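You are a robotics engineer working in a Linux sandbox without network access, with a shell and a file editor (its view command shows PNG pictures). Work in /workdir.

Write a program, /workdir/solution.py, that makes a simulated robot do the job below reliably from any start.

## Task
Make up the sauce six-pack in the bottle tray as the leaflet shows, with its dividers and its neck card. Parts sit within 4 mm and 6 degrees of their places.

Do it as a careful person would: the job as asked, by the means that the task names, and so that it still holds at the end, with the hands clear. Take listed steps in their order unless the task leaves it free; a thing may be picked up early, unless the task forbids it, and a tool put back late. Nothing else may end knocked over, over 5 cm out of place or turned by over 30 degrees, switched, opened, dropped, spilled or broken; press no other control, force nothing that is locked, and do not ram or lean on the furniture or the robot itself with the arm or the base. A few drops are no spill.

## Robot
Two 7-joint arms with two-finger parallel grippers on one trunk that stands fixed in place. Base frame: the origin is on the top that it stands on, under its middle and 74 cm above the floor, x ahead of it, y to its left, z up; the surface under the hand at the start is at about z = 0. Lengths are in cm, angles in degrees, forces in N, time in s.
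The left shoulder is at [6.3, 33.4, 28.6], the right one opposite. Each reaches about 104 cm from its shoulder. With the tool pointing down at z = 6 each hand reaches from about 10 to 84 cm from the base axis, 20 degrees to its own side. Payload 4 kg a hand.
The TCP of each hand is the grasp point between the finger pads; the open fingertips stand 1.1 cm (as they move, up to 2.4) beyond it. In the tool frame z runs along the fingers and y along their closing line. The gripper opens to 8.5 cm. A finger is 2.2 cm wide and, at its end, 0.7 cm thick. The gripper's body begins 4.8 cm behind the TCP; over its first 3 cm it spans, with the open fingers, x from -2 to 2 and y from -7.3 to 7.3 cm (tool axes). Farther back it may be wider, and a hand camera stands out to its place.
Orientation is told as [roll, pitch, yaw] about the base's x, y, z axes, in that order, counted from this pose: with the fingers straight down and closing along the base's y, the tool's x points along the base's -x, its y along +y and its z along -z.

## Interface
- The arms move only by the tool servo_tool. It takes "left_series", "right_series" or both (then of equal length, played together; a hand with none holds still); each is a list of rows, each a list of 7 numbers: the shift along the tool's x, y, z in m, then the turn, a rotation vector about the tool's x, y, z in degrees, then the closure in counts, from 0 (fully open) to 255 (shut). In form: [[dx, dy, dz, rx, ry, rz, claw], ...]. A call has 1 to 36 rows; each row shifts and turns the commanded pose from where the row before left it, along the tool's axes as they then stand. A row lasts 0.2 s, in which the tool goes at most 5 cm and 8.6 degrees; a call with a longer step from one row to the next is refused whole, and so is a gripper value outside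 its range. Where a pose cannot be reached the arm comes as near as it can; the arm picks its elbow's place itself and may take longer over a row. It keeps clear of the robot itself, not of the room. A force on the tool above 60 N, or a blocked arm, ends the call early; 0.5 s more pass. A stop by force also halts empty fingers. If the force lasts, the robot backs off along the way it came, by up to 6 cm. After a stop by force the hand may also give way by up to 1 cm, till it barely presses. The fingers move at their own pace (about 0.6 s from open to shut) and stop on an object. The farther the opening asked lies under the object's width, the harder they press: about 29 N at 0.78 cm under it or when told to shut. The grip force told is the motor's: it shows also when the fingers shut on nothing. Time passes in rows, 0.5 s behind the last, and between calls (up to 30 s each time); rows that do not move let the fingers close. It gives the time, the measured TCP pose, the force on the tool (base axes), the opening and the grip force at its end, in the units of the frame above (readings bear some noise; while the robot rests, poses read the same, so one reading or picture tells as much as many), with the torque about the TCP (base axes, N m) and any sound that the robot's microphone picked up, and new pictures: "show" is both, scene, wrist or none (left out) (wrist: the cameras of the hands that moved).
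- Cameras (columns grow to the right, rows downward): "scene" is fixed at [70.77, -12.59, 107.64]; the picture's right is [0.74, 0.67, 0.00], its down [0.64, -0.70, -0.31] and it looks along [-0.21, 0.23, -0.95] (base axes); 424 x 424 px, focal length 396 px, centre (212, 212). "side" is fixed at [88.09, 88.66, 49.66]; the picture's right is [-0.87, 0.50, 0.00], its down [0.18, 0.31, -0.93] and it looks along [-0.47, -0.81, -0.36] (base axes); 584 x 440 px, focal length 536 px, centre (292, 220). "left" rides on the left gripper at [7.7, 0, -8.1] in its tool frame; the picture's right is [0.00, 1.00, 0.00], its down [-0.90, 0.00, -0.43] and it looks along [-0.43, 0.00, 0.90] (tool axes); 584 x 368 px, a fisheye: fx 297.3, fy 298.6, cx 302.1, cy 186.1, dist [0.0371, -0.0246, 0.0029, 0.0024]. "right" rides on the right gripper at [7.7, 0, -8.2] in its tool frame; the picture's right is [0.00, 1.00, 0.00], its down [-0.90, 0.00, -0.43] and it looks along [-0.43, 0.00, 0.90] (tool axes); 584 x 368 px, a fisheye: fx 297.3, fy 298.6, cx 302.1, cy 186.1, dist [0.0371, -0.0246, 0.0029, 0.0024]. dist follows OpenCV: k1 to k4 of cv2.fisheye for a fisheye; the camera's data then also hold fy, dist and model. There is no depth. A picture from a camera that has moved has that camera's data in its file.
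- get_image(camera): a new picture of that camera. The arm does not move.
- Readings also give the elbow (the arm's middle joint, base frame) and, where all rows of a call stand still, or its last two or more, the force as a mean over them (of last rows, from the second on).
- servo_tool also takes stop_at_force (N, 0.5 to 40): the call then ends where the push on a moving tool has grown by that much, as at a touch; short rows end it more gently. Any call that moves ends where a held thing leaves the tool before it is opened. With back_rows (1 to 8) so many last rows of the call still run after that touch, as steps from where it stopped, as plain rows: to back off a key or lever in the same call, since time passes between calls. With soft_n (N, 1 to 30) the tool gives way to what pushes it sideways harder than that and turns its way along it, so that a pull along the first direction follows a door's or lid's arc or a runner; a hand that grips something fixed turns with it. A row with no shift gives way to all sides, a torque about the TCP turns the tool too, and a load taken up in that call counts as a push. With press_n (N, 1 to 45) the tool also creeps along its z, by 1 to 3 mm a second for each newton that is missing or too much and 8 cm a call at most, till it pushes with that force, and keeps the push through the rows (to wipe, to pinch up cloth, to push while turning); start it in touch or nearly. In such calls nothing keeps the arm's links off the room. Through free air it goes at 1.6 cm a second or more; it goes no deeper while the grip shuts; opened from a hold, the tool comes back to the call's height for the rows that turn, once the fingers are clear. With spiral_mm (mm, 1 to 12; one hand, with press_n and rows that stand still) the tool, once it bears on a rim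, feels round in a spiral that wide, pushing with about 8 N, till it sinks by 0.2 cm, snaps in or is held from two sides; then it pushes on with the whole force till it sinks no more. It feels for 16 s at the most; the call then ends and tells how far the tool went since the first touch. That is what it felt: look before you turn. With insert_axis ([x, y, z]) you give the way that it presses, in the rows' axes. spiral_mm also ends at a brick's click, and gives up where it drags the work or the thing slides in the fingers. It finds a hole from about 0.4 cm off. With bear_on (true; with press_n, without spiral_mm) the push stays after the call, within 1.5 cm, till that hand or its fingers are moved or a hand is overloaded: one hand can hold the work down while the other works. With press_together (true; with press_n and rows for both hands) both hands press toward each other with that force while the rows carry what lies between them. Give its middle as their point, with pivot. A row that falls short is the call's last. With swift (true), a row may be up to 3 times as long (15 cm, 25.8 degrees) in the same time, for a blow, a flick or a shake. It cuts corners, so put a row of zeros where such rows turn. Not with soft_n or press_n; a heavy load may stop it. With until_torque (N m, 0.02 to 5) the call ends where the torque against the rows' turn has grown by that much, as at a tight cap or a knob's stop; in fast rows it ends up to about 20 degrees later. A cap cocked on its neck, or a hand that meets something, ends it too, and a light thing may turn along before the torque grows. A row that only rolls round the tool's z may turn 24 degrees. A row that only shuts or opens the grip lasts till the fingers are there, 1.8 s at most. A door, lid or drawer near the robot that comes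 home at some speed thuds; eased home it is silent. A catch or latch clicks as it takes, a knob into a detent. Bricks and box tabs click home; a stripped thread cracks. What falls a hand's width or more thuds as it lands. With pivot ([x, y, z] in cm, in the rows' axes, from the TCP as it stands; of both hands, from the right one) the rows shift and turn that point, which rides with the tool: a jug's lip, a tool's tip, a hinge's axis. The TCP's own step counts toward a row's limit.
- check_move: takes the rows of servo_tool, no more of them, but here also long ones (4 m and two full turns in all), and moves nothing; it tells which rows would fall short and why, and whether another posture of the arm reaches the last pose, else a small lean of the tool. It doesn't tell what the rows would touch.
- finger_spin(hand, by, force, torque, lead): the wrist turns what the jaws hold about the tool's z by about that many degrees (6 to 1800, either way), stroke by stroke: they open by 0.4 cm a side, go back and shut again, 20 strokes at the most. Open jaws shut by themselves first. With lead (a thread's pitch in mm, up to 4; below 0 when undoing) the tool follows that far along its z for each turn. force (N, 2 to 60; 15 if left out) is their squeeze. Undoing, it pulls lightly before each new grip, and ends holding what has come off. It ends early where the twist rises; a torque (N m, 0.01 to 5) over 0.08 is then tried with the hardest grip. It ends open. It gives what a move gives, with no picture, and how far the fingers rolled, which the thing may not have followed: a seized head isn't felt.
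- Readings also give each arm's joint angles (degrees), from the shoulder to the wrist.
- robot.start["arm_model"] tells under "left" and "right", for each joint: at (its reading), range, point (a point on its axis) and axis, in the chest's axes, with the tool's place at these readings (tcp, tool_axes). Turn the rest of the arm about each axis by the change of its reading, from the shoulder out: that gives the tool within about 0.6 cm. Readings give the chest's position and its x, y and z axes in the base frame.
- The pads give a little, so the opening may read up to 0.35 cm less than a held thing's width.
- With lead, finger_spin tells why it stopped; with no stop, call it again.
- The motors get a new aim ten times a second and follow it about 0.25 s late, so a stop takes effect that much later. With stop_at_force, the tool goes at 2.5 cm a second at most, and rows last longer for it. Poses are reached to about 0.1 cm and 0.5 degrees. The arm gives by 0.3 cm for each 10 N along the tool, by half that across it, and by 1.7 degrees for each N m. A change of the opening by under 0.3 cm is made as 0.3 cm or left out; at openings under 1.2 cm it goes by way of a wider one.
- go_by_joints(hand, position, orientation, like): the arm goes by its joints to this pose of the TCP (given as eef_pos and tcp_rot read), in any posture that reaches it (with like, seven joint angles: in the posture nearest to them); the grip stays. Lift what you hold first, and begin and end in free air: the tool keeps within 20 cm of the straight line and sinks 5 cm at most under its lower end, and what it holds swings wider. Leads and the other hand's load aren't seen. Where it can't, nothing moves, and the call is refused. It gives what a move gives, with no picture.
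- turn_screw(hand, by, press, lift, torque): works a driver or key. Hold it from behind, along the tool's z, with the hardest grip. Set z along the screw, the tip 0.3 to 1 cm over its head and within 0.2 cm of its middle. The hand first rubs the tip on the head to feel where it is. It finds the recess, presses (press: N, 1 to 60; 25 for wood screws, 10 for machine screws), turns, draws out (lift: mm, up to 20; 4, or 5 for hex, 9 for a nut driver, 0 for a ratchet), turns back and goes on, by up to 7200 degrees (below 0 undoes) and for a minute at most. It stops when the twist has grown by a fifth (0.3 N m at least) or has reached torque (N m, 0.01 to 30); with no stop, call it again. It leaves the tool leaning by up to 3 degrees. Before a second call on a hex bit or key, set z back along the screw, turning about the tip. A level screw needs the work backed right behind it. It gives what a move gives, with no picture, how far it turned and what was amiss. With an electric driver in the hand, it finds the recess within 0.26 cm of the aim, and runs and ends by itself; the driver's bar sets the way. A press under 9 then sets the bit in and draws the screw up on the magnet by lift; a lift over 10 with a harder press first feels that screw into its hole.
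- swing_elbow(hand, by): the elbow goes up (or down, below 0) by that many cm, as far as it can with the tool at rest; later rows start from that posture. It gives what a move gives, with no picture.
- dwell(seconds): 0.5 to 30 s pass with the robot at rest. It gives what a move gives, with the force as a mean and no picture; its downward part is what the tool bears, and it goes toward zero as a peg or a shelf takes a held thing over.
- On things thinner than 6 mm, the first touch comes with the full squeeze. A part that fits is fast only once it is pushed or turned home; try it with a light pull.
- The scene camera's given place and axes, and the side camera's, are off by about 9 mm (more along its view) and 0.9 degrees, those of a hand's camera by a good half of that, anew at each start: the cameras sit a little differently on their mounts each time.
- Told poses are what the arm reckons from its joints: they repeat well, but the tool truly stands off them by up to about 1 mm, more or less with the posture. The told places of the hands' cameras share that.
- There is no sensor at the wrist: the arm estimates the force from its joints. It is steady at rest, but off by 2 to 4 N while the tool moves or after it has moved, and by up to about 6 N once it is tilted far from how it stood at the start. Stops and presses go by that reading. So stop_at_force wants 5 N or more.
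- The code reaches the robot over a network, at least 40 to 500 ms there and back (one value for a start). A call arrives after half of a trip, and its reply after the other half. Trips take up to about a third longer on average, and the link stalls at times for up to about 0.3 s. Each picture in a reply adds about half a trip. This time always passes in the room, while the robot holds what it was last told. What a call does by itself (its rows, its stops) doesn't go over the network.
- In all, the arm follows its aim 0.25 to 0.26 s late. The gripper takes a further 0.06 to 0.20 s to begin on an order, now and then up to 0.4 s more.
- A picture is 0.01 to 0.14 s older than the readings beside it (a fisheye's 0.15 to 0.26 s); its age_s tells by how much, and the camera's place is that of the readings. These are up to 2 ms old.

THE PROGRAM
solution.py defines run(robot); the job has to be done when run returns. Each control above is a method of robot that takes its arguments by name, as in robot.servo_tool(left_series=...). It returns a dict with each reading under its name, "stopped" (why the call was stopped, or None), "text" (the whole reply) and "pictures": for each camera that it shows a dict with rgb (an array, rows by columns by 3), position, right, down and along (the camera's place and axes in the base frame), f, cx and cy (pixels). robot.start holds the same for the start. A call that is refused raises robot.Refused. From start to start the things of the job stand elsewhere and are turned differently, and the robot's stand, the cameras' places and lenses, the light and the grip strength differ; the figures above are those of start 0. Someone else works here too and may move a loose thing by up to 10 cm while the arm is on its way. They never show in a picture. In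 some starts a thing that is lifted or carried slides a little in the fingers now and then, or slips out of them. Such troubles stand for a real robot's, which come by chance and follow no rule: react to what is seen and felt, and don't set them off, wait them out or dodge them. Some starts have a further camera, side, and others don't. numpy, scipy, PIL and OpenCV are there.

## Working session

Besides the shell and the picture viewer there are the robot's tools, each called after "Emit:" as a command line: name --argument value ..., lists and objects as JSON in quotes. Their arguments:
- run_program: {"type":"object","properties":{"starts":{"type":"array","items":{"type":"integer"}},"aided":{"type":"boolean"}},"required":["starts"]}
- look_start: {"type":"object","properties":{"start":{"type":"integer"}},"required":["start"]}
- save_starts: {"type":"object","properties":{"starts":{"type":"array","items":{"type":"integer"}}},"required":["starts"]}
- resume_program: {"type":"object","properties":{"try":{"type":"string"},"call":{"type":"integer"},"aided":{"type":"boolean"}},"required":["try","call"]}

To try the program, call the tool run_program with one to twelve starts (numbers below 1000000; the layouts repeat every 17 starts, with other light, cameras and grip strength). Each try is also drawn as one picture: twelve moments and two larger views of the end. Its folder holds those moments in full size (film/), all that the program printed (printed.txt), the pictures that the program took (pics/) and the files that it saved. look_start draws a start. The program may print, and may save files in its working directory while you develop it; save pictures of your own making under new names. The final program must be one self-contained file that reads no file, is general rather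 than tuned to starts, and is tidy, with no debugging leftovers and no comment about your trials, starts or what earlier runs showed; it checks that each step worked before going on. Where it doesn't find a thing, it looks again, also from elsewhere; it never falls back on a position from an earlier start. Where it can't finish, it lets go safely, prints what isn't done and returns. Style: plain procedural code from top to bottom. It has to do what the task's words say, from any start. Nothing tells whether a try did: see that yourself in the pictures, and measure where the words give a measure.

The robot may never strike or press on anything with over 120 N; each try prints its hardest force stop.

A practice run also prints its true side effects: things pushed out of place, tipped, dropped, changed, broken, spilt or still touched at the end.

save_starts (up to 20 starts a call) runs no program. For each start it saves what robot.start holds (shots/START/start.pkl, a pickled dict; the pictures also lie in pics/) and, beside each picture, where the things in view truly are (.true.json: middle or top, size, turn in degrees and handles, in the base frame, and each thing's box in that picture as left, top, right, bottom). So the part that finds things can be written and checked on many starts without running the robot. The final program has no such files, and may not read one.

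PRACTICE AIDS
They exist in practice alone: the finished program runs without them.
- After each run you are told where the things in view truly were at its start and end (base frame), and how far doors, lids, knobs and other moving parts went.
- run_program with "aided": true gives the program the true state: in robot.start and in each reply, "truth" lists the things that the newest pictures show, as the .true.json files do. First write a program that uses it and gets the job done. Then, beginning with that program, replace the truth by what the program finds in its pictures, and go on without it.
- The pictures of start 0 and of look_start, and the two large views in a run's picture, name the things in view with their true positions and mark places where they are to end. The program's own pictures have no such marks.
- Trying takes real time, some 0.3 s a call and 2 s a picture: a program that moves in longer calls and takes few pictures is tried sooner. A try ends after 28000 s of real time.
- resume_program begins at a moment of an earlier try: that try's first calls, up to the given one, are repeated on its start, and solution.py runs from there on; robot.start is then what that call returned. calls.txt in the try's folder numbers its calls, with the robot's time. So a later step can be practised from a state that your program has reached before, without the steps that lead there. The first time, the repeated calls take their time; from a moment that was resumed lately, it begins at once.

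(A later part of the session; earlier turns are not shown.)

View /workdir/tmp/m.png

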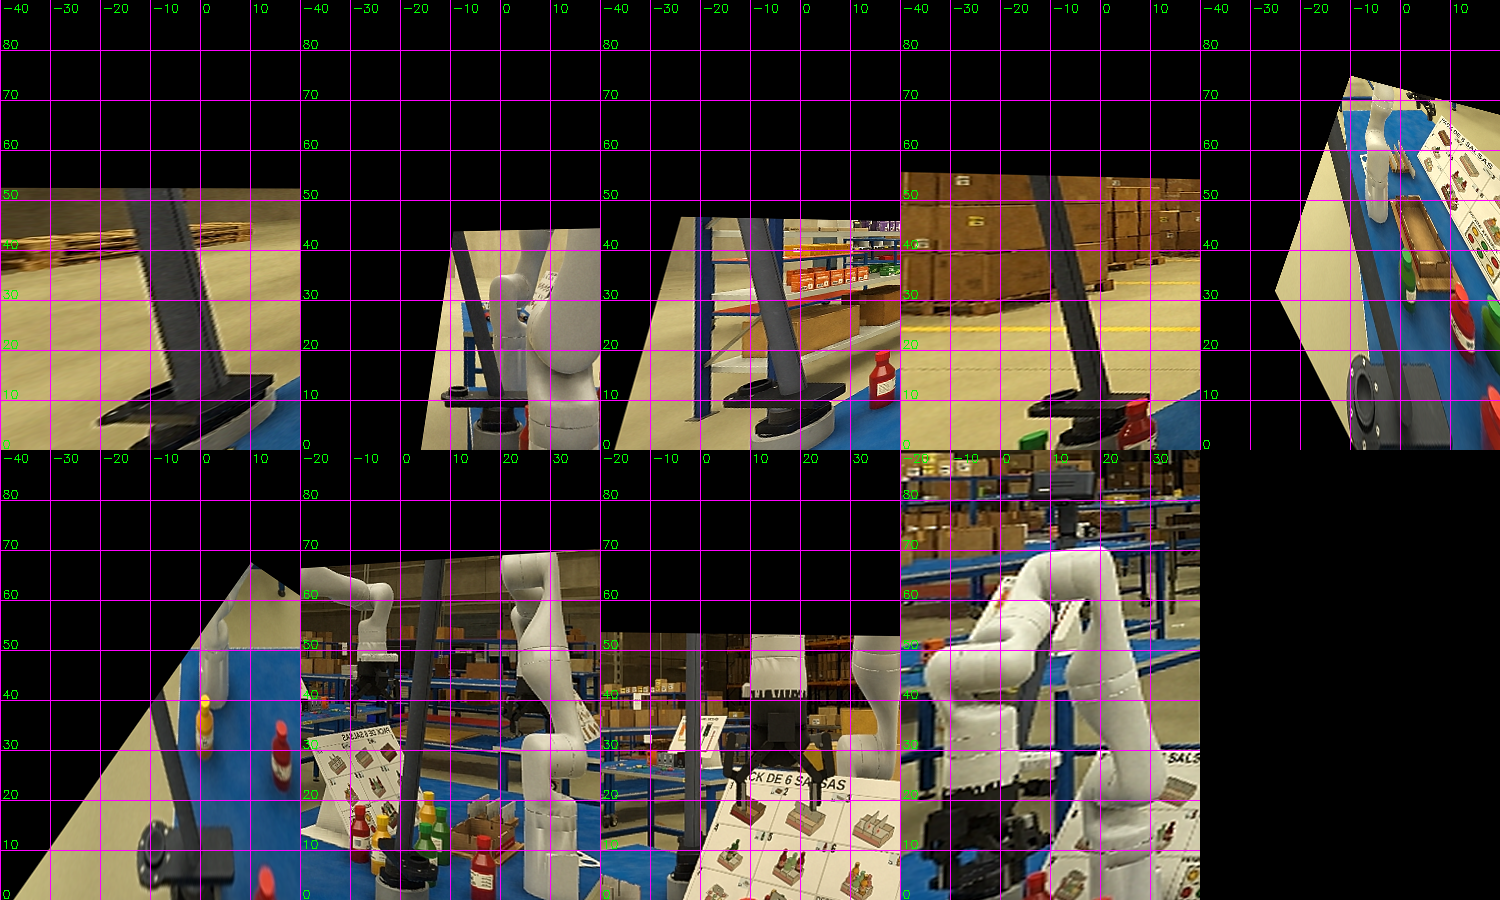

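```bash
cd /workdir
mkdir -p src; cat > src/10_base.py <<'E'
"""Make up the sauce six-pack: dividers, bottles and neck card, in the leaflet's order.

Lengths are in cm. A pose is a 4 x 4 matrix in the base frame. The frame of a part has its
origin in the middle of its foot, x along its length and z up.
"""
import itertools

import cv2
import numpy as np
from scipy.spatial.transform import Rotation

# ---------------------------------------------------------------- the parts

PITCH = 5.3
CARD_THICKNESS = 0.3
TRAY = (8.1, 5.45, 5.2)
TRAY_FLOOR = 0.3
RACK_FLOOR = 0.6
DIVIDER_HEIGHT = 5.8
DIVIDER_HALF = {"long": 8.6, "short": 5.95}
BOTTLE_HEIGHT = 12.9
BOTTLE_RADIUS = 2.3
CAP_RADIUS = 1.3
NECK_CARD = (7.8, 5.15, 6.4)
NECK_CARD_SEAT = 8.6
COLOURS = ("green", "red", "yellow")

# The leaflet's steps: the part, and its place in the tray (x, y, z, yaw).
STEPS = [
    ("long", (0, 0, TRAY_FLOOR, 0)),
    ("short", (-PITCH / 2, 0, TRAY_FLOOR, 90)),
    ("short", (PITCH / 2, 0, TRAY_FLOOR, 90)),
    ("green", (0, PITCH / 2, TRAY_FLOOR, 0)),
    ("green", (0, -PITCH / 2, TRAY_FLOOR, 0)),
    ("red", (PITCH, PITCH / 2, TRAY_FLOOR, 0)),
    ("red", (-PITCH, -PITCH / 2, TRAY_FLOOR, 0)),
    ("yellow", (-PITCH, PITCH / 2, TRAY_FLOOR, 0)),
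    ("yellow", (PITCH, -PITCH / 2, TRAY_FLOOR, 0)),
    ("card", (0, 0, NECK_CARD_SEAT, 0)),
]

HANDS = ("left", "right")
OPEN = 8.5


class Trouble(Exception):
    """A step that did not work."""


# ---------------------------------------------------------------- poses

def frame(x=0.0, y=0.0, z=0.0, yaw=0.0, pitch=0.0, roll=0.0):
    T = np.eye(4)
    T[:3, :3] = Rotation.from_euler("xyz", [roll, pitch, yaw], degrees=True).as_matrix()
    T[:3, 3] = x, y, z
    return T


DOWN = frame(pitch=180)
inv = np.linalg.inv


def nudge(v):
    """The pose of a shift v[:3] and a rotation vector v[3:] in degrees."""
    T = np.eye(4)
    T[:3, :3] = cv2.Rodrigues(np.radians(np.asarray(v[3:6], float)))[0]
    T[:3, 3] = v[:3]
    return T


def twist(T):
    """The inverse of nudge."""
    return np.r_[T[:3, 3], Rotation.from_matrix(T[:3, :3]).as_rotvec(degrees=True)]


def carry(T, points):
    return np.asarray(points, float) @ T[:3, :3].T + T[:3, 3]


def raised(T, height):
    T = np.array(T)
    T[..., 2, 3] += height
    return T


def yaw_of(T):
    return np.degrees(np.arctan2(T[1, 0], T[0, 0]))


def lean_of(T):
    return np.degrees(np.arccos(np.clip(T[..., 2, 2], -1, 1)))


def norm(v):
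    return np.sqrt(np.sum(np.square(v), axis=-1))
E
cat > src/20_arm.py <<'E'


# ---------------------------------------------------------------- kinematics

def arm_model(start, hand):
    """Joint axes and tool pose of an arm that stands straight up."""
    told = start["arm_model"][hand]
    chest = np.eye(4)
    chest[:3, :3] = np.array(start["chest axes"]).T
    chest[:3, 3] = start["chest position"]
    tool = np.eye(4)
    tool[:3, :3] = Rotation.from_matrix(np.array(told["tool_axes"]).T).as_matrix()
    tool[:3, 3] = told["tcp"]
    axes = np.array(told["axis"]) @ chest[:3, :3].T
    arm = {"point": carry(chest, told["point"]), "axis": axes / norm(axes)[:, None], "tool": chest @ tool}
    tools, points, axes = forward(arm, -np.radians(told["at"])[None])
    return {"point": points[0], "axis": axes[0], "tool": tools[0], "range": np.radians(told["range"])}


def turns(axis, angles):
    K = np.cross(np.eye(3), axis)
    return np.eye(3) + np.sin(angles)[:, None, None] * K + (1 - np.cos(angles))[:, None, None] * (K @ K)


def forward(arm, q):
    """Tool poses, joint points and joint axes for rows of joint angles."""
    T = np.tile(np.eye(4), (len(q), 1, 1))
    step = T.copy()
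    points, axes = [], []
    for point, axis, angles in zip(arm["point"], arm["axis"], q.T):
        points.append(T[:, :3, :3] @ point + T[:, :3, 3])
        axes.append(T[:, :3, :3] @ axis)
        step[:, :3, :3] = turns(axis, angles)
        step[:, :3, 3] = point - step[:, :3, :3] @ point
        T = T @ step
    return T @ arm["tool"], np.stack(points, 1), np.stack(axes, 1)


def track(arm, q, goals, rounds=4):
    """The least change of the joints that brings the tool to the goals, and whether it does."""
    for _ in range(rounds + 1):
        T, points, axes = forward(arm, q)
        turn = 0.5 * np.cross(T[:, :3, :3], goals[:, :3, :3], axis=1).sum(2)
        miss = np.c_[(goals[:, :3, 3] - T[:, :3, 3]) / 30, turn]
        J = np.concatenate([np.cross(axes, T[:, None, :3, 3] - points) / 30, axes], 2)
        change = J @ np.linalg.solve(J.transpose(0, 2, 1) @ J + 1e-4 * np.eye(6), miss[..., None])
        q = q + np.clip(change[..., 0], -0.4, 0.4)
    return q, norm(miss) < 2e-3


def postures(arm, goals, swivels=(0, -30, 30, -60, 60)):
    """Elbow-up postures for tool poses: the joint angles and the index of each one's goal."""
    index, swivel, flip = (np.array(v) for v in zip(*itertools.product(range(len(goals)), swivels, (1, -1))))
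    goals = np.asarray(goals)[index]
    height = arm["point"][:, 2]
    upper, fore, hand = height[3] - height[1], height[5] - height[3], arm["tool"][2, 3] - height[5]
    wrist = goals[:, :3, 3] - hand * goals[:, :3, 2] - [*arm["point"][0, :2], height[1]]
    a = np.zeros((len(index), 7))
    a[:, 2] = np.radians(swivel)
    a[:, 3] = np.arccos(np.clip((norm(wrist) ** 2 - upper ** 2 - fore ** 2) / (2 * upper * fore), -1, 0.99))
    out, up = fore * np.sin(a[:, 3]), upper + fore * np.cos(a[:, 3])
    ahead, aside = out * np.cos(a[:, 2]), out * np.sin(a[:, 2])
    a[:, 1] = np.arccos(np.clip(wrist[:, 2] / np.hypot(ahead, up), -1, 1)) - np.arctan2(ahead, up)
    a[:, 0] = np.arctan2(wrist[:, 1], wrist[:, 0]) - np.arctan2(aside, ahead * np.cos(a[:, 1]) + up * np.sin(a[:, 1]))
    signs = np.sign(arm["axis"].sum(1))
    M = (forward(arm, a * signs)[0][:, :3, :3] @ arm["tool"][:3, :3].T).transpose(0, 2, 1)
    M = M @ goals[:, :3, :3] @ arm["tool"][:3, :3].T
    a[:, 4] = np.arctan2(flip * M[:, 1, 2], flip * M[:, 0, 2])
    a[:, 5] = flip * np.arccos(np.clip(M[:, 2, 2], -1, 1))
    a[:, 6] = np.arctan2(flip * M[:, 2, 1], -flip * M[:, 2, 0])
    q, reached = track(arm, a * signs, goals)
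    q = (q + np.pi) % (2 * np.pi) - np.pi
    good = reached & (joint_room(arm, q).min(1) > np.radians(2)) & (np.abs(q[:, 4]) < np.radians(125))
    return q[good], index[good]


def joint_room(arm, q):
    return np.minimum(q - arm["range"][:, 0], arm["range"][:, 1] - q)


# ---------------------------------------------------------------- clearance

def finger_reach(opening):
    """How far the fingertips stand beyond the TCP."""
    return 2.3 - 1.2 * (opening / OPEN) ** 2.5


def hand_balls(opening):
    """Balls (x, y, z, radius) that fill the hand, in the tool frame."""
    tip, half = finger_reach(opening), opening / 2
    balls = [(0, 0, -11.5, 4.1), (0, 0, -16, 4.1), (0, 0, -21, 4.2), (0, 0, -26, 4.5), (0, 0, -31, 5.4),
             (5.3, 0, -11, 2.0), (-4.2, 0, -10, 2.4)]
    for s in (-1, 1):
        balls += [(0, 2 * s, -7.2, 2.6), (7.9, s, -9.8, 2.2), (6, 2.6 * s, -15.2, 2.7),
                  (0, s * (half + 1.7), tip - 5.1, 1.65), (0, s * (4.8 + 0.1 * opening), -6.2 - 0.2 * opening, 1.7),
                  (0, s * (3.3 + 0.3 * opening), -4.5 - 0.15 * opening, 1.6)]
        for x in (-0.55, 0.55):
            balls += [(x, s * (half + 0.35), tip - 0.5, 0.55), (x, s * (half + 0.65), tip - 1.5, 0.65),
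                      (x, s * (half + 0.65), tip - 2.9, 0.7)]
    return np.array(balls)


def link_balls(points):
    """Balls along the upper arm and the forearm, for rows of joint points."""
    balls = [np.c_[points[:, a] + share * (points[:, b] - points[:, a]), np.full(len(points), radius)]
             for a, b, share, radius in [(1, 3, 0, 6.8), (1, 3, 0.2, 6.8), (1, 3, 0.4, 5.5), (1, 3, 0.6, 5.0),
                                         (1, 3, 0.8, 6.3), (1, 3, 1, 6.8), (3, 5, 0.25, 6.0), (3, 5, 0.5, 4.5),
                                         (3, 5, 0.75, 4.5)]]
    return np.stack(balls, 1)


def solid(T, x, y, z, radius=0.0):
    """A box over the ranges x, y and z of the frame T, grown sideways by a radius."""
    low, high = np.array([x, y, z], float).T
    return inv(T @ frame(*(low + high) / 2))[:3], (high - low) / 2, radius


def fixed_solids(arms):
    """The camera mast and the two arm bases."""
    solids = [solid(frame(), (0, 0), (0, 0), (0, 9), 5.6), solid(frame(), (-9, 4), (0, 0), (8, 12.5), 4.0),
              solid(frame(-0.5, 0, 11, pitch=-12.5), (0, 0), (0, 0), (0, 63), 3.5),
              solid(frame(-13, 0, 80), (-3, 3), (-7, 7), (-9, 9), 5.0)]
    for arm in arms.values():
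        solids.append(solid(frame(*arm["point"][0, :2]), (-2, 0), (0, 0), (0, 26), 5.2))
    return solids


def distance_to(solids, points):
    """The distance from each point to the nearest solid."""
    nearest = points[..., 2].copy()
    for into, half, radius in solids:
        d = np.abs(points @ into[:, :3].T + into[:, 3]) - half
        side = np.hypot(np.maximum(d[..., 0], 0), np.maximum(d[..., 1], 0)) - radius
        side += np.minimum(np.maximum(d[..., 0], d[..., 1]), 0)
        gap = np.hypot(np.maximum(side, 0), np.maximum(d[..., 2], 0)) + np.minimum(np.maximum(side, d[..., 2]), 0)
        nearest = np.minimum(nearest, gap)
    return nearest


def ball_gap(a, b):
    return (norm(a[:, :, None, :3] - b[:, None, :, :3]) - a[:, :, None, 3] - b[:, None, :, 3]).min((1, 2))


def placed_balls(tools, balls):
    centres = balls[:, :3] @ tools[:, :3, :3].transpose(0, 2, 1) + tools[:, None, :3, 3]
    return np.concatenate([centres, np.broadcast_to(balls[:, 3:], (len(tools), len(balls), 1))], 2)


def surroundings(job, hand, opening, solids, load=None):
    """What a move of one arm has to keep apart: its hand and load, the solids and the other arm."""
    other = other_hand(hand)
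    tool, points, _ = forward(job["arms"][other], joints(job, other)[None])
    balls = hand_balls(opening)
    if load is not None:
        balls = np.r_[balls, np.c_[load, np.full(len(load), 0.2)]]
    wide = np.array([(0, 0, -z, r) for z, r in ((3, 8), (12, 10), (22, 5), (31, 5.5))], float)
    return {"arm": job["arms"][hand], "balls": balls, "solids": solids + job["fixed"],
            "other": np.concatenate([link_balls(points), placed_balls(tool, wide)], 1)}


def clearance(room, q):
    """The least gap between the arm and anything else, for rows of joint angles."""
    tools, points, _ = forward(room["arm"], q)
    hand, links = placed_balls(tools, room["balls"]), link_balls(points)
    moving = np.concatenate([hand, links[:, 2:]], 1)
    gap = (distance_to(room["solids"], moving[..., :3]) - moving[..., 3]).min(1)
    return np.minimum.reduce([gap, ball_gap(hand, links[:, :4]) - 0.5,
                              ball_gap(np.concatenate([hand, links], 1), room["other"]) - 1.0])


def other_hand(hand):
    return HANDS[1 - HANDS.index(hand)]


# ---------------------------------------------------------------- planning

def strain(arm, q):
    """How awkward postures are: near joint limits, with a straight wrist or with the elbow swung out."""
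    near_limit = np.maximum(1 - joint_room(arm, q) / np.radians([25, 15, 25, 10, 25, 10, 20]), 0)
    straight = np.maximum(1 - np.abs(q[:, [5, 3]]) / np.radians([20, 35]), 0)
    return 3 * (near_limit ** 2).sum(1) + 2 * (straight ** 2).sum(1) + 0.7 * q[:, 2] ** 2 + 0.15 * q[:, 4] ** 2


def strokes(room, goals, height, least=0.1):
    """Postures from which the tool can go straight down by height to one of the goals.

    Returns the joint angles at the top of each stroke, the index of its goal and its cost.
    """
    arm, goals = room["arm"], np.asarray(goals)
    balls = placed_balls(goals, room["balls"])
    free = np.flatnonzero((distance_to(room["solids"], balls[..., :3]) - balls[..., 3]).min(1) > least)
    if not len(free):
        return np.zeros((0, 7)), free, np.zeros(0)
    q, index = postures(arm, goals[free])
    index = free[index]
    cost = np.zeros(len(q))
    steps = int(np.ceil(height / 3))
    for step in range(steps + 1):
        if not len(q):
            break
        before = q
        q, good = track(arm, q, raised(goals[index], height * step / max(steps, 1)), 2)
        gap = clearance(room, q)
        swing = np.abs(q - before).max(1)
        good &= (gap > least) & (joint_room(arm, q).min(1) > np.radians(2)) & (swing < np.radians(20))
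        cost = np.maximum(cost, strain(arm, q) + 8 * swing ** 2 + 2 * np.maximum(1 - gap / 2.5, 0) ** 2)
        q, index, cost = q[good], index[good], cost[good]
    return q, index, cost


def travel(a, b):
    """A measure of the time between postures."""
    return np.abs(a - b).max(-1) + 0.2 * norm((a - b)[..., :6])


def between(a, b, step=2.0):
    change = np.degrees(np.abs(b - a)) * [1, 1, 1, 1, 0.6, 0.6, 0.25]
    return np.linspace(a, b, int(change.max() / step) + 2)


def route(room, start, goal, keep=None):
    """Postures to go through, in straight lines of the joints, without touching anything.

    keep is a direction in the tool frame that has to stay roughly upright on the way.
    """
    arm = room["arm"]
    ends = np.array([start, goal])
    end_gaps = clearance(room, ends)
    end_tools = forward(arm, ends)[0]

    def passable(a, b):
        q = between(a, b)
        tools = forward(arm, q)[0]
        if keep is not None and (tools[:, 2, :3] @ keep).min() < np.cos(np.radians(30)):
            return False
        away = norm(tools[:, None, :3, 3] - end_tools[:, :3, 3])
        needed = np.minimum((end_gaps - 0.3 + 0.1 * away).min(1), 1.5)
        return bool(np.all(clearance(room, q) > needed))

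    if passable(start, goal):
        return [goal]
    random = np.random.default_rng(0)
    for spread in (0.3, 0.6, 1.0, 1.5):
        count = 150
        share = random.choice([0, 0, 0.25, 0.5, 0.75, 1, 1], (count, 1))
        q = start + share * (goal - start)
        tools = forward(arm, q)[0]
        tools[:, :3, 3] += spread * np.c_[random.normal(0, 8, (count, 2)), random.uniform(0, 20, count)]
        q = track(arm, q, tools, 6)[0]
        q = np.clip(q, arm["range"][:, 0] + 0.1, arm["range"][:, 1] - 0.1)
        q = q[clearance(room, q) > 1.5]
        q = q[np.argsort(travel(start, q) + travel(q, goal) + forward(arm, q)[0][:, 2, 3] / 40)][:60]
        firsts, lasts = [], []
        for via in q:
            first, last = passable(start, via), passable(via, goal)
            if first and last:
                return [via, goal]
            firsts += [via] * first
            lasts += [via] * last
        pairs = sorted(itertools.product(firsts, lasts),
                       key=lambda p: travel(start, p[0]) + travel(*p) + travel(p[1], goal))
        for first, last in pairs[:60]:
            if passable(first, last):
                return [first, last, goal]
    return None


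# ---------------------------------------------------------------- moving

def joints(job, hand):
    return np.radians(job["reading"][hand + "_joint angles"])


def tool_pose(job, hand):
    roll, pitch, yaw = job["reading"][hand + "_tcp_rot"]
    return frame(*job["reading"][hand + "_eef_pos"], yaw, pitch, roll) @ DOWN


def opening_of(job, hand):
    return job["reading"][hand + "_opening"]


def rows_to(job, hand, goal, step):
    """Rows of servo_tool from the commanded pose straight to the goal."""
    T = job["aim"][hand]
    shift = goal[:3, 3] - T[:3, 3]
    turn = twist(inv(T) @ goal)[3:]
    count = int(max(norm(shift) / step, norm(turn) / (2 * step))) + 1
    rows = []
    for _ in range(count):
        move = np.r_[T[:3, :3].T @ shift, turn] / count
        rows.append([*(move[:3] / 100).tolist(), *move[3:].tolist(), job["claw"][hand]])
        T = T @ nudge(move)
    return rows


def slide_to(job, hand, goal, step=3.0, **options):
    """Move the tool in a straight line. Returns why it stopped early, or None."""
    rows = rows_to(job, hand, goal, step)
    for first in range(0, len(rows), 36):
        job["reading"] = job["robot"].servo_tool(**{hand + "_series": rows[first:first + 36]}, show="none", **options)
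        stopped = job["reading"]["stopped"]
        if stopped:
            break
    now = tool_pose(job, hand)
    miss = twist(inv(goal) @ now)
    if not stopped and (norm(miss[:3]) > 0.6 or norm(miss[3:]) > 2.5):
        stopped = "fell short"
    job["aim"][hand] = now if stopped else goal
    return stopped


def set_grip(job, hand, opening):
    job["claw"][hand] = int(round(255 * (1 - opening / OPEN)))
    job["reading"] = job["robot"].servo_tool(**{hand + "_series": [[0] * 6 + [job["claw"][hand]]]}, show="none")
    return opening_of(job, hand)


def pieces(arm, a, b):
    """Cut a line of the joints so that the tool stays close to a straight line on each piece."""
    places = forward(arm, np.linspace(a, b, 15))[0][:, :3, 3]
    bow = norm(places - np.linspace(places[0], places[-1], 15)).max()
    if bow < 14 and places[:, 2].min() > min(places[0, 2], places[-1, 2]) - 3:
        return [b]
    return pieces(arm, a, (a + b) / 2) + pieces(arm, (a + b) / 2, b)


def swing_to(job, hand, q, goal=None):
    """One move by the joints. Returns why it did not arrive, or None."""
    if goal is None:
        goal = forward(job["arms"][hand], q[None])[0][0]
    angles = Rotation.from_matrix((goal @ DOWN)[:3, :3]).as_euler("xyz", degrees=True)
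    try:
        job["reading"] = job["robot"].go_by_joints(hand=hand, position=goal[:3, 3].tolist(),
                                                   orientation=angles.tolist(), like=np.degrees(q).tolist())
    except job["robot"].Refused as refusal:
        return f"refused: {refusal}"
    stopped = job["reading"]["stopped"]
    job["aim"][hand] = tool_pose(job, hand) if stopped else goal
    if not stopped and np.abs(joints(job, hand) - q).max() > np.radians(25):
        return "another posture"
    return stopped


def follow(job, hand, way):
    """Go through the postures of a route. Returns why the arm did not arrive, or None."""
    for via in way:
        for q in pieces(job["arms"][hand], joints(job, hand), via):
            stopped = swing_to(job, hand, q)
            if stopped:
                return stopped
    return None


def rest_posture(job, hand):
    """The arm turned out to its own side with the hand high, clear of the work and of the other arm."""
    arm = job["arms"][hand]
    q = np.radians([0, -10, 0, 85, 0, 100, 0.0])
    q[0] = np.radians(105) * np.sign(arm["point"][0, 1]) * np.sign(arm["axis"][0, 2])
    q[6] = np.clip(joints(job, hand)[6], -2.5, 2.5)
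    return q
E
cat > src/40_plan.py <<'E'


# ---------------------------------------------------------------- shapes

def solids_of(thing):
    """The room that a thing takes up."""
    kind, T = thing["kind"], thing["pose"]
    if kind in COLOURS:
        return [solid(T, (0, 0), (0, 0), (0, 8.6), BOTTLE_RADIUS), solid(T, (0, 0), (0, 0), (0, BOTTLE_HEIGHT), CAP_RADIUS)]
    if kind in DIVIDER_HALF:
        half = DIVIDER_HALF[kind]
        return [solid(T, (-half, half), (-0.15, 0.15), (0, DIVIDER_HEIGHT))]
    if kind == "card":
        x, y, z = NECK_CARD
        return [solid(T, (-x, x), (-y, y), (0, 0.3)), solid(T, (-5, 5), (-0.15, 0.15), (0, z))]
    if kind == "tray":
        x, y, z = TRAY
        walls = [solid(T, (-x, x), sorted((s * y, s * (y - 0.3))), (0, z)) for s in (-1, 1)]
        walls += [solid(T, sorted((s * x, s * (x - 0.3))), (-y, y), (0, z)) for s in (-1, 1)]
        return walls + [solid(T, (-x - 2, x + 2), (-y - 2, y + 2), (0, 0.8))]
    if kind == "rack":
        return [solid(T, (-4, 4), (-5.5, 5.5), (0, 2.2))]
    board = T @ frame(0, -9.65, 0, roll=-36)
    return [solid(board, (-22, 22), (-0.7, 3), (-1, 33.5)), solid(T, (-22, 22), (-1, 10.5), (0, 13))]


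def solids_except(job, *left_out):
    return [s for thing in job["things"] if not any(thing is t for t in left_out) for s in solids_of(thing)]


def outline_points(kind):
    """Points over the outside of a part, in its frame."""
    if kind in COLOURS:
        return np.array([(BOTTLE_RADIUS * np.cos(a), BOTTLE_RADIUS * np.sin(a), z)
                         for a in np.radians(range(0, 360, 45)) for z in (0, 3.6, 7.2)])
    if kind == "card":
        x, y, _ = NECK_CARD
        return np.array([(a, b, 0) for a in np.linspace(-x, x, 8) for b in np.linspace(-y, y, 5)])
    half = DIVIDER_HALF[kind]
    return np.array([(a, 0, z) for a in np.linspace(-half, half, 9) for z in (0, 2.9, DIVIDER_HEIGHT)])


# ---------------------------------------------------------------- grips

# For each kind of part: its width in the grip, the opening around it, and the opening that lets it go.
WIDTHS = {"long": (0.3, 2.6, 1.5), "short": (0.3, 2.6, 1.5), "card": (0.3, 3.0, 1.2),
          **{colour: (2 * CAP_RADIUS, 5.0, 3.5) for colour in COLOURS}}
LIFT = 7.5


def grips_for(kind):
    """Tool poses in the frame of a part, each with a cost: the hand may lean along the pads."""
    if kind in COLOURS:
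        height, beyond, spots = 11.95, 0.9, [0]
    elif kind == "card":
        height, beyond, spots = NECK_CARD[2] - 0.7, 1.2, [0]
    else:
        height, beyond, spots = DIVIDER_HEIGHT - 1.1, 0.9, [0] if kind == "long" else [-2.2, 2.2]
    return [(frame(x, 0, height, pitch=lean) @ DOWN @ frame(z=-beyond), (lean / 20) ** 2 + 0.5 * (lean != 0))
            for lean in (0, -10, 10, -20, 20, -30, 30, -40, 40, -48, 48) for x in spots]


def likenesses(kind):
    """The turns that leave a part looking the same."""
    return [frame(yaw=yaw) for yaw in range(0, 360, 30 if kind in COLOURS else 180)]


def options(room, T, kind, grips, height):
    """Ways to reach a part at the pose T: joint angles above it, index of the grip, turned pose, cost."""
    pairs = [(g, T @ turn) for g in range(len(grips)) for turn in likenesses(kind)]
    q, index, cost = strokes(room, [pose @ grips[g] for g, pose in pairs], height)
    return q, np.array([pairs[i][0] for i in index], int), [pairs[i][1] for i in index], cost


def plan_transfer(job, part, place, hands=HANDS):
    """The best ways to take a part and bring it to a place, best first."""
    kind = part["kind"]
    _, around, release = WIDTHS[kind]
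    grips, grip_costs = zip(*grips_for(kind))
    solids = solids_except(job, part)
    plans = []
    for hand in hands:
        take = options(surroundings(job, hand, around, solids, rested=True), part["pose"], kind, grips, LIFT)
        put = options(surroundings(job, hand, release, solids, rested=True), place, kind, grips, LIFT)
        if not len(take[0]) or not len(put[0]):
            continue
        cost = (take[3] + np.array(grip_costs)[take[1]] + 0.15 * travel(joints(job, hand), take[0]))[:, None] + put[3]
        cost += 0.4 * travel(take[0][:, None], put[0]) + (hand != job["busy"])
        cost[take[1][:, None] != put[1]] = np.inf
        for i in np.argsort(cost.min(1))[:6]:
            k = cost[i].argmin()
            if np.isfinite(cost[i, k]):
                plans.append({"hand": hand, "cost": cost[i, k], "grip": grips[take[1][i]], "q_take": take[0][i],
                              "take": take[2][i], "q_put": put[0][k], "put": put[2][k]})
    return sorted(plans, key=lambda plan: plan["cost"])
E
python3 - <<'E'
s=open('/workdir/src/20_arm.py').read()
s=s.replace('''def surroundings(job, hand, opening, solids, load=None):
    """What a move of one arm has to keep apart: its hand and load, the solids and the other arm."""
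    other = other_hand(hand)
    tool, points, _ = forward(job["arms"][other], joints(job, other)[None])
''','''def surroundings(job, hand, opening, solids, load=None, rested=False):
    """What a move of one arm has to keep apart: its hand and load, the solids and the other arm."""
    other = other_hand(hand)
    q = rest_posture(job, other) if rested else joints(job, other)
    tool, points, _ = forward(job["arms"][other], q[None])
''')
open('/workdir/src/20_arm.py','w').write(s)
E
cat > dev/truthjob.py <<'E'
def kind_of(name):
    for k in ('long','short','green','red','yellow','card','tray','leaflet'):
        if k in name: return k
def things_from(truth):
    out=[]
    for t in truth:
        out.append({'kind':kind_of(t['name']),'pose':frame(t['centre'][0],t['centre'][1],t['foot_top_z'][0],t['yaw'])})
    tray=[t for t in out if t['kind']=='tray']
    if tray: out.append({'kind':'rack','pose':tray[0]['pose']@frame(-25,5)})
    return out
def new_job(robot,start):
    job={'robot':robot,'reading':start,'arms':{h:arm_model(start,h) for h in HANDS},'claw':{h:0 for h in HANDS},'busy':None}
    job['fixed']=fixed_solids(job['arms']);job['aim']={h:tool_pose(job,h) for h in HANDS}
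    return job
E
cat > tmp/feas.py <<'E'
import json,glob,pickle,time,sys
for f in ('src/10_base.py','src/20_arm.py','src/40_plan.py','dev/truthjob.py'): exec(open(f).read())
def truth(s):
    th={}
    for f in glob.glob(f'shots/{s}/pics/*.true.json'):
        for t in json.load(open(f))['things']: th[(t['name'],tuple(t['centre']))]=t
    return list(th.values())
for s in map(int,sys.argv[1:]):
    job=new_job(None,pickle.load(open(f'shots/{s}/start.pkl','rb')))
    job['things']=things_from(truth(s));tray=[t for t in job['things'] if t['kind']=='tray'][0]['pose']
    line=[];t0=time.time()
    for kind,pl in STEPS:
        place=tray@frame(*pl);best=None
        for part in [t for t in job['things'] if t['kind']==kind and not t.get('done')]:
            P=plan_transfer(job,part,place)
            if P and (best is None or P[0]['cost']<best[0]['cost']): best=(P[0],part)
        if best is None: line.append(kind+':NONE');continue
        p,part=best;h=p['hand']
        o=other_hand(h);job['reading'][o+'_joint angles']=np.degrees(rest_posture(job,o))
        r0=route(surroundings(job,h,5,solids_except(job)),joints(job,h),p['q_take'])
        r=route(surroundings(job,h,2,solids_except(job,part),carry(inv(p['grip']),outline_points(kind))),p['q_take'],p['q_put'],inv(p['grip'])[:3,2])
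        job['reading'][h+'_joint angles']=np.degrees(p['q_put']);job['busy']=h
        part['pose']=place;part['done']=True
        line.append(f"{kind[0]}:{h[0]}{180-lean_of(p['grip']):.0f}/{p['cost']:.1f}/{len(r0) if r0 else 'X'}{len(r) if r else 'X'}")
    print(s,' '.join(line),round(time.time()-t0,1),flush=True)
E
export OMP_NUM_THREADS=1; (python3 tmp/feas.py 0 1 2 3 4 5 6 7 8 > tmp/a.txt &  python3 tmp/feas.py 9 10 11 12 13 14 15 16 > tmp/b.txt; wait); cat tmp/a.txt tmp/b.txt
```

```text
0 l:l0/2.1/12 s:l0/2.4/11 s:l0/1.8/11 g:l0/0.5/12 g:l0/1.2/12 r:l0/0.4/11 r:l0/0.5/12 y:l0/1.1/12 y:l0/1.2/11 c:l0/3.1/11 8.7
1 l:l0/2.1/12 s:l0/2.1/12 s:l0/1.7/12 g:l0/0.4/12 g:l0/0.4/11 r:l0/0.4/13 r:l0/0.6/12 y:l0/1.4/13 y:l0/1.5/11 c:l0/2.5/12 10.5
2 l:l30/6.6/11 s:l20/4.8/11 s:l20/4.0/12 g:l10/1.6/22 g:l20/3.1/12 r:l10/1.3/11 r:r20/3.8/13 y:r0/1.0/11 y:r0/1.0/12 card:NONE 7.3
3 l:r0/2.2/11 s:r0/2.1/11 s:r0/1.8/11 g:r0/0.5/11 g:l0/1.8/11 r:l0/0.6/11 r:r0/2.2/13 y:r0/1.1/13 y:l0/2.4/11 c:l0/2.4/12 9.8
4 l:l0/2.2/12 s:l0/2.0/12 s:l0/1.7/11 g:l0/0.4/22 g:l0/0.7/13 r:l0/0.4/11 r:l0/0.6/12 y:l0/1.2/13 y:l10/2.2/11 c:l0/2.5/12 10.3
5 l:l30/6.4/11 s:l20/4.3/11 s:l20/3.7/12 g:l10/1.7/12 g:l30/3.5/11 r:l10/1.5/11 r:r20/4.1/13 y:r0/1.3/13 y:r0/1.4/12 card:NONE 8.0
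6 l:l0/3.1/11 s:l0/2.2/11 s:l0/2.7/11 g:l0/1.0/23 g:l0/1.2/12 r:l0/0.8/11 r:l20/2.6/13 y:l0/1.0/12 y:l10/2.3/12 c:l0/2.7/12 8.6
7 l:l30/6.4/11 s:l20/4.3/11 s:l10/4.9/12 g:l10/2.1/22 g:l30/4.0/11 r:l10/1.1/11 r:r20/3.9/13 y:r0/1.2/13 y:r0/1.1/12 card:NONE 7.6
8 l:r0/2.9/11 s:r0/2.0/11 s:r0/1.6/11 g:r0/0.5/11 g:r0/0.7/11 r:r0/0.5/12 r:r0/0.7/13 y:r0/1.1/13 y:l0/2.4/11 c:r0/3.5/12 9.9
9 l:l0/3.0/12 s:l0/2.2/12 s:l0/2.4/12 g:l0/0.6/12 g:l10/1.6/12 r:l0/0.5/12 r:l20/3.7/12 y:l0/1.6/12 y:l10/2.7/12 card:NONE 7.8
10 l:l30/6.4/12 s:l20/4.8/11 s:l20/4.0/22 g:l10/1.4/11 g:r10/3.9/11 r:r0/0.4/22 r:r20/2.6/13 y:r0/1.2/13 y:r10/1.8/13 card:NONE 9.0
11 l:r0/2.5/11 s:r0/2.2/11 s:r0/2.0/11 g:r0/0.4/12 g:l0/1.9/12 r:l0/0.5/11 r:l0/0.5/12 y:l0/1.2/13 y:l0/1.4/11 c:l0/2.4/12 8.8
12 l:l30/6.4/11 s:l20/4.3/11 s:l20/3.7/12 g:l10/1.7/12 g:r10/2.8/13 r:r0/0.6/11 r:r20/2.8/13 y:r0/1.5/12 y:r20/3.8/22 card:NONE 9.7
13 l:l0/2.2/12 s:l0/2.2/11 s:l0/2.1/12 g:l0/0.5/11 g:l0/0.6/11 r:l0/0.3/11 r:l0/0.5/12 y:l0/1.2/13 y:l0/1.2/11 c:l0/2.5/12 9.4
14 long:NONE s:r0/2.8/11 s:r0/2.2/12 g:r10/1.1/12 g:l10/3.4/12 r:r20/3.7/13 r:r20/2.7/22 y:l10/3.9/12 y:l20/3.0/11 c:r0/4.0/12 7.5
15 l:r30/6.6/12 s:r20/4.6/32 s:l20/4.8/12 g:l10/1.4/11 g:l20/2.5/11 r:l10/1.2/11 r:r20/4.0/13 y:r0/1.3/13 y:r0/1.4/12 card:NONE 8.8
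16 l:r30/6.6/12 s:r20/4.6/32 s:l10/5.9/12 g:l10/1.7/12 g:l20/2.8/13 r:l10/1.3/11 r:r20/3.8/13 y:r0/0.9/12 y:r0/1.4/12 card:NONE 9.0
```

```bash
cd /workdir; python3 - <<'E'
s=open('src/40_plan.py').read()
s=s.replace("height, beyond, spots = NECK_CARD[2] - 0.7, 1.2, [0]","height, beyond, spots = NECK_CARD[2] - 0.7, 1.2, [0, -2.4, 2.4]")
s=s.replace("0.9, [0] if kind == \"long\" else [-2.2, 2.2]","0.9, [0, -4.8, 4.8] if kind == \"long\" else [-2.2, 2.2]")
s=s.replace("(lean / 20) ** 2 + 0.5 * (lean != 0))","(lean / 20) ** 2 + 0.5 * (lean != 0) + 0.3 * abs(x))")
open('src/40_plan.py','w').write(s)
E
cat > tmp/f2.py <<'E'
import sys
A=sys.argv[1:];sys.argv=sys.argv[:1]
exec(open('tmp/feas.py').read())
for s,kind in [(2,'card'),(5,'card'),(7,'card'),(9,'card'),(10,'card'),(12,'card'),(15,'card'),(16,'card'),(14,'long')]:
    job=new_job(None,pickle.load(open(f'shots/{s}/start.pkl','rb')))
    job['things']=things_from(truth(s));tray=[t for t in job['things'] if t['kind']=='tray'][0]['pose']
    for k,pl in STEPS:
        part=[t for t in job['things'] if t['kind']==k and not t.get('done')][0];place=tray@frame(*pl)
        if k==kind: break
        part['pose']=place;part['done']=1
    grips,_=zip(*grips_for(kind));solids=solids_except(job,part)
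    nm=lambda g:(int(round(np.degrees(np.arctan2(-g[0,2],-g[2,2])))),round(float((g@frame(z=1.2))[0,3])))
    for h in HANDS:
        for w,T,op in (('take',part['pose'],3),('put',place,1.2)):
            o=options(surroundings(job,h,op,solids,rested=True),T,kind,grips,LIFT)
            d={}
            for g,c in zip(o[1],o[3]):
                k=nm(grips[g])[0];d[k]=min(d.get(k,99),round(float(c),1))
            print(s,h,w,dict(sorted(d.items())))
E
python3 tmp/f2.py
```

```text
2 left take {-48: 0.0, -40: 0.0, -30: 0.1, -20: 0.1, -10: 2.1, 10: 2.4, 20: 0.9, 30: 0.6, 40: 0.4, 48: 0.4}
2 left put {-48: 0.8, -40: 0.8, -30: 0.9, -20: 1.0, -10: 1.6, 10: 1.6, 20: 1.0, 30: 1.1, 40: 1.0, 48: 1.0}
2 right take {}
2 right put {-48: 1.0, -40: 1.3, -30: 0.9, -20: 0.9, -10: 0.9, 0: 1.0, 10: 0.9, 20: 0.8, 30: 0.9, 40: 1.3, 48: 0.8}
5 left take {-48: 0.1, -40: 0.1, -30: 1.5, 30: 1.6, 40: 1.2, 48: 1.3}
5 left put {-48: 0.8, -40: 0.8, -30: 0.9, -20: 1.0, -10: 1.5, 10: 1.5, 20: 1.0, 30: 1.1, 40: 1.0, 48: 1.0}
5 right take {}
5 right put {-48: 1.0, -40: 1.3, -30: 0.9, -20: 0.9, -10: 0.9, 0: 1.0, 10: 0.9, 20: 0.8, 30: 0.9, 40: 1.3, 48: 0.8}
7 left take {-48: 0.0, -40: 0.0, -30: 0.0, -20: 0.1, -10: 0.1, 0: 1.4, 10: 0.7, 20: 0.6, 30: 0.5, 40: 0.4, 48: 0.3}
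7 left put {-48: 0.8, -40: 0.8, -30: 0.9, -20: 1.0, -10: 1.5, 10: 1.5, 20: 1.0, 30: 1.1, 40: 1.0, 48: 1.0}
7 right take {}
7 right put {-48: 0.9, -40: 1.3, -30: 0.9, -20: 0.9, -10: 0.9, 0: 1.0, 10: 0.9, 20: 0.8, 30: 0.9, 40: 1.3, 48: 0.8}
9 left take {-48: 0.0, -40: 0.0, -30: 0.1, -20: 0.1, -10: 0.1, 10: 0.4, 20: 0.3, 30: 0.3, 40: 0.3, 48: 0.3}
9 left put {-48: 0.8, -40: 0.8, -30: 0.9, -20: 0.8, -10: 0.9, 0: 1.0, 10: 0.9, 20: 0.8, 30: 1.0, 40: 1.0, 48: 0.9}
9 right take {-20: 1.5, 20: 1.5}
9 right put {-48: 1.1, -40: 1.0, -30: 0.9, -20: 0.8, -10: 0.9, 0: 1.0, 10: 0.9, 20: 0.8, 30: 0.9, 40: 1.0, 48: 1.1}
10 left take {-48: 0.1, -40: 0.5, 40: 0.9, 48: 0.3}
10 left put {-48: 0.8, -40: 0.8, -30: 0.9, -20: 1.0, -10: 1.5, 10: 1.5, 20: 1.0, 30: 1.1, 40: 1.0, 48: 1.0}
10 right take {}
10 right put {-48: 0.9, -40: 1.3, -30: 0.9, -20: 0.9, -10: 0.9, 0: 1.0, 10: 0.9, 20: 0.8, 30: 0.9, 40: 1.3, 48: 0.8}
12 left take {-48: 0.0, -40: 0.0, -30: 0.0, -20: 0.0, -10: 0.1, 0: 0.1, 10: 0.3, 20: 0.3, 30: 0.3, 40: 0.2, 48: 0.2}
12 left put {-48: 0.8, -40: 0.8, -30: 0.9, -20: 1.0, -10: 1.5, 10: 1.5, 20: 1.0, 30: 1.1, 40: 1.0, 48: 1.0}
12 right take {}
12 right put {-48: 0.9, -40: 1.3, -30: 0.9, -20: 0.9, -10: 0.9, 0: 1.0, 10: 0.9, 20: 0.8, 30: 0.9, 40: 1.3, 48: 0.8}
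15 left take {-48: 0.0, -40: 0.0, -30: 0.1, -20: 0.1, 20: 0.5, 30: 0.4, 40: 0.3, 48: 0.3}
15 left put {-48: 0.8, -40: 0.8, -30: 0.9, -20: 1.0, -10: 1.5, 10: 1.5, 20: 1.0, 30: 1.1, 40: 1.0, 48: 1.0}
15 right take {}
15 right put {-48: 0.9, -40: 1.3, -30: 0.9, -20: 0.9, -10: 0.9, 0: 1.0, 10: 0.9, 20: 0.8, 30: 0.9, 40: 1.3, 48: 0.8}
16 left take {-48: 0.0, -40: 0.0, -30: 0.1, -20: 0.1, -10: 1.3, 10: 1.3, 20: 0.3, 30: 0.3, 40: 0.3, 48: 0.3}
16 left put {-48: 0.8, -40: 0.8, -30: 0.9, -20: 1.0, -10: 1.5, 10: 1.5, 20: 1.0, 30: 1.1, 40: 1.0, 48: 1.0}
16 right take {}
16 right put {-48: 0.9, -40: 1.3, -30: 0.9, -20: 0.9, -10: 0.9, 0: 1.0, 10: 0.9, 20: 0.8, 30: 0.9, 40: 1.3, 48: 0.8}
14 left take {-20: 0.8, -10: 1.0, 10: 1.2, 20: 1.3}
14 left put {-48: 0.3, -40: 0.1, -30: 0.4, -20: 0.6, 20: 0.9, 30: 0.7, 40: 0.3, 48: 0.4}
14 right take {-20: 0.8, -10: 1.0, 10: 1.2, 20: 1.3}
14 right put {-48: 0.4, -40: 0.5, -30: 0.7, -20: 0.0, -10: 0.2, 0: 0.2, 10: 0.0, 20: 0.0, 30: 0.7, 40: 0.5, 48: 0.3}
```

```bash
cd /workdir
cat >> src/40_plan.py <<'E'


# ---------------------------------------------------------------- going and looking

CAMERA = frame(7.7, 0, -8.15)
CAMERA_LEAN = 25.5


def go(job, hand, q, solids, load=None, keep=None):
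    """Bring an arm to a posture through free air."""
    for _ in range(2):
        room = surroundings(job, hand, opening_of(job, hand), solids, load)
        way = route(room, joints(job, hand), q, keep)
        if way is None:
            raise Trouble(f"the {hand} arm finds no free way")
        stopped = follow(job, hand, way)
        if stopped != "another posture":
            break
    if stopped:
        raise Trouble(f"the {hand} arm did not arrive ({stopped})")


def make_way(job, hand, solids):
    """Put the other arm to rest, so that this one can work."""
    other = other_hand(hand)
    rest = rest_posture(job, other)
    if np.abs(joints(job, other) - rest).max() > np.radians(15):
        go(job, other, rest, solids)
    job["busy"] = hand


def viewpoints(job, hand, target, distances, solids, leans=(0, 15, -15)):
    """Postures from which the hand's camera has the target in plain view: angles, tool poses and costs."""
    goals, costs = [], []
    for distance, yaw, lean in itertools.product(distances, range(0, 360, 30), leans):
        sight = frame(pitch=-CAMERA_LEAN + 9)[:3, 2]
        goals.append(frame(*target, yaw, lean) @ DOWN @ frame(*(-distance * sight)) @ inv(CAMERA))
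        costs.append(((lean - leans[0]) / 20) ** 2 + abs(distance - distances[0]) / 8)
    room = surroundings(job, hand, opening_of(job, hand), solids, rested=True)
    q, index, cost = strokes(room, goals, 0, least=1.5)
    return q, np.array(goals)[index], cost + np.array(costs)[index]
E
cat > dev/aided.py <<'E'
import pickle
LOG=[]
def snap(job,cam,tag,**kw):
    r=job['robot'].get_image(camera=cam)
    LOG.append(dict(tag=tag,cam=cam,pic=r['pictures'][cam],r={k:v for k,v in job['reading'].items() if k not in('pictures','truth')},truth=r.get('truth'),**kw))
    return r.get('truth')
def update(job,truth,skip=None):
    for kind in set(kind_of(t['name']) for t in truth):
        seen=[t for t in truth if kind_of(t['name'])==kind]
        mine=[t for t in job['things'] if t['kind']==kind]
        new=things_from(seen)[:len(seen)]
        best=None
        if len(mine)<len(seen):
            job['things']=[t for t in job['things'] if t['kind']!=kind]+new;continue
        for perm in itertools.permutations(range(len(mine)),len(seen)):
            c=sum(norm(mine[i]['pose'][:2,3]-n['pose'][:2,3]) for i,n in zip(perm,new))
            if best is None or c<best[0]: best=(c,perm)
        for i,n,t in zip(best[1],new,seen):
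            if mine[i] is skip: continue
            d=norm(mine[i]['pose'][:3,3]-n['pose'][:3,3])
            if d>0.5 or t['tilt']>5: print('   MOVED',kind,mine[i]['pose'][:3,3].round(1),'->',t)
            if not mine[i].get('done'): mine[i]['pose']=n['pose']
def inhand(job,hand,kind,grip,tag):
    truth=snap(job,hand,tag,kind=kind,grip=grip)
    T=tool_pose(job,hand)@inv(grip)
    h={'card':3.2,'long':2.9,'short':2.9}.get(kind,6.45)
    c=carry(T,[0,0,h])
    ts=sorted([t for t in truth if kind_of(t['name'])==kind],key=lambda t:norm(np.array(t['centre'])-c))
    r=job['reading']
    if not ts: print('  ',tag,'not seen');return
    t=ts[0];d=T[:3,:3].T@(np.array(t['centre'])-c)
    print('  ',tag,'t',r['t'],'off',d.round(2),'tilt',t['tilt'],'open',r[hand+'_opening'],r[hand+'_grip_force'],'F',r[hand+'_ft_force'],'SLID' if norm(d)>.25 or t['tilt']>1 else '')
    return d
def run(robot):
    job=new_job(robot,robot.start)
    try: work(job)
    except Trouble as e:
        print('TROUBLE',e);print(job['reading']['text'])
        robot.dwell(seconds=2);print(snap(job,'scene','end'))
    finally: pickle.dump(LOG,open('log.pkl','wb'))
def work(job):
    robot=job['robot']
    job['things']=[];update(job,robot.start['truth'])
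    lid=[solid(frame(),(-200,200),(-200,200),(0,28))]
    for h in HANDS:
        T=tool_pose(job,h)
        if T[2,3]<33: slide_to(job,h,raised(T,33-T[2,3]))
    for h,targets in (('left',[(52,48),(15,52)]),('right',[(50,12),(20,12),(50,-25),(18,-25)])):
        for t in targets:
            q,G,c=viewpoints(job,h,(*t,0),(52,),lid,leans=(10,0,-10,20))
            i=np.argmin(c+.6*travel(joints(job,h),q))
            go(job,h,q[i],lid);update(job,snap(job,h,'survey'))
        go(job,h,rest_posture(job,h),lid)
    update(job,snap(job,'scene','survey'))
    tray=[t for t in job['things'] if t['kind']=='tray'][0]['pose']
    job['things'].append({'kind':'rack','pose':tray@frame(-25,5)})
    print('survey done',job['reading']['t'],len(job['things']))
    calibrated=set()
    for kind,pl in STEPS:
        place=tray@frame(*pl)
        for attempt in range(4):
            best=None
            for part in [t for t in job['things'] if t['kind']==kind and not t.get('done')]:
                P=plan_transfer(job,part,place)
                if P and (best is None or P[0]['cost']<best[0]['cost']): best=(P[0],part)
            if best is None: raise Trouble('no plan')
            p,part=best;h=p['hand'];grip=p['grip'];width,around,release=WIDTHS[kind]
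            print(kind,h,'lean',round(180-lean_of(grip)),'cost',round(p['cost'],1),'t',job['reading']['t'])
            make_way(job,h,solids_except(job))
            if h not in calibrated:
                calibrated.add(h);seen=[]
                q,G,c=viewpoints(job,h,tray[:3,3]+[0,0,3],(26,32),solids_except(job),leans=(0,15,-15))
                for k in range(4):
                    like=sum(3*np.maximum(G[:,:3,0]@g[:3,0],0)**2 for g in seen)
                    i=np.argmin(c+like+.5*travel(joints(job,h),q));seen.append(G[i])
                    go(job,h,q[i],solids_except(job));update(job,snap(job,h,'tray'))
            set_grip(job,h,around)
            go(job,h,p['q_take'],solids_except(job))
            before=part['pose'].copy()
            update(job,snap(job,h,'pre',kind=kind,grip=grip))
            if norm(before[:3,3]-part['pose'][:3,3])<0.5: break
        s=slide_to(job,h,p['take']@grip,stop_at_force=12)
        if s: print('  descent stopped',s);update(job,snap(job,h,'blocked'));raise Trouble('descent')
        set_grip(job,h,0);inhand(job,h,kind,grip,'grip')
        s=slide_to(job,h,raised(p['take']@grip,LIFT),2.0)
        inhand(job,h,kind,grip,'lift')
        if s: raise Trouble('lift '+s)
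        try: go(job,h,p['q_put'],solids_except(job,part),carry(inv(grip),outline_points(kind)),inv(grip)[:3,2])
        finally: d=inhand(job,h,kind,grip,'above')
        goal=p['put']@grip
        if norm(d)>.25: goal=p['put']@frame(-d[0],0,-d[2])@grip
        s=slide_to(job,h,goal,stop_at_force=10)
        print('   insert',s,twist(inv(goal)@tool_pose(job,h)).round(2),[l for l in job['reading']['text'].split('\n') if 'sound' in l])
        inhand(job,h,kind,grip,'down')
        set_grip(job,h,release);slide_to(job,h,raised(goal,LIFT))
        part['pose']=place;part['done']=True
        update(job,snap(job,h,'after',kind=kind))
    go(job,h,rest_posture(job,h),solids_except(job))
    for t in snap(job,'scene','end'):
        print(t['name'],carry(inv(tray),t['centre']).round(1),t['tilt'],t['foot_top_z'])
E
cat src/10_base.py src/20_arm.py src/40_plan.py dev/truthjob.py dev/aided.py > solution.py
```

```text
(no output)
```

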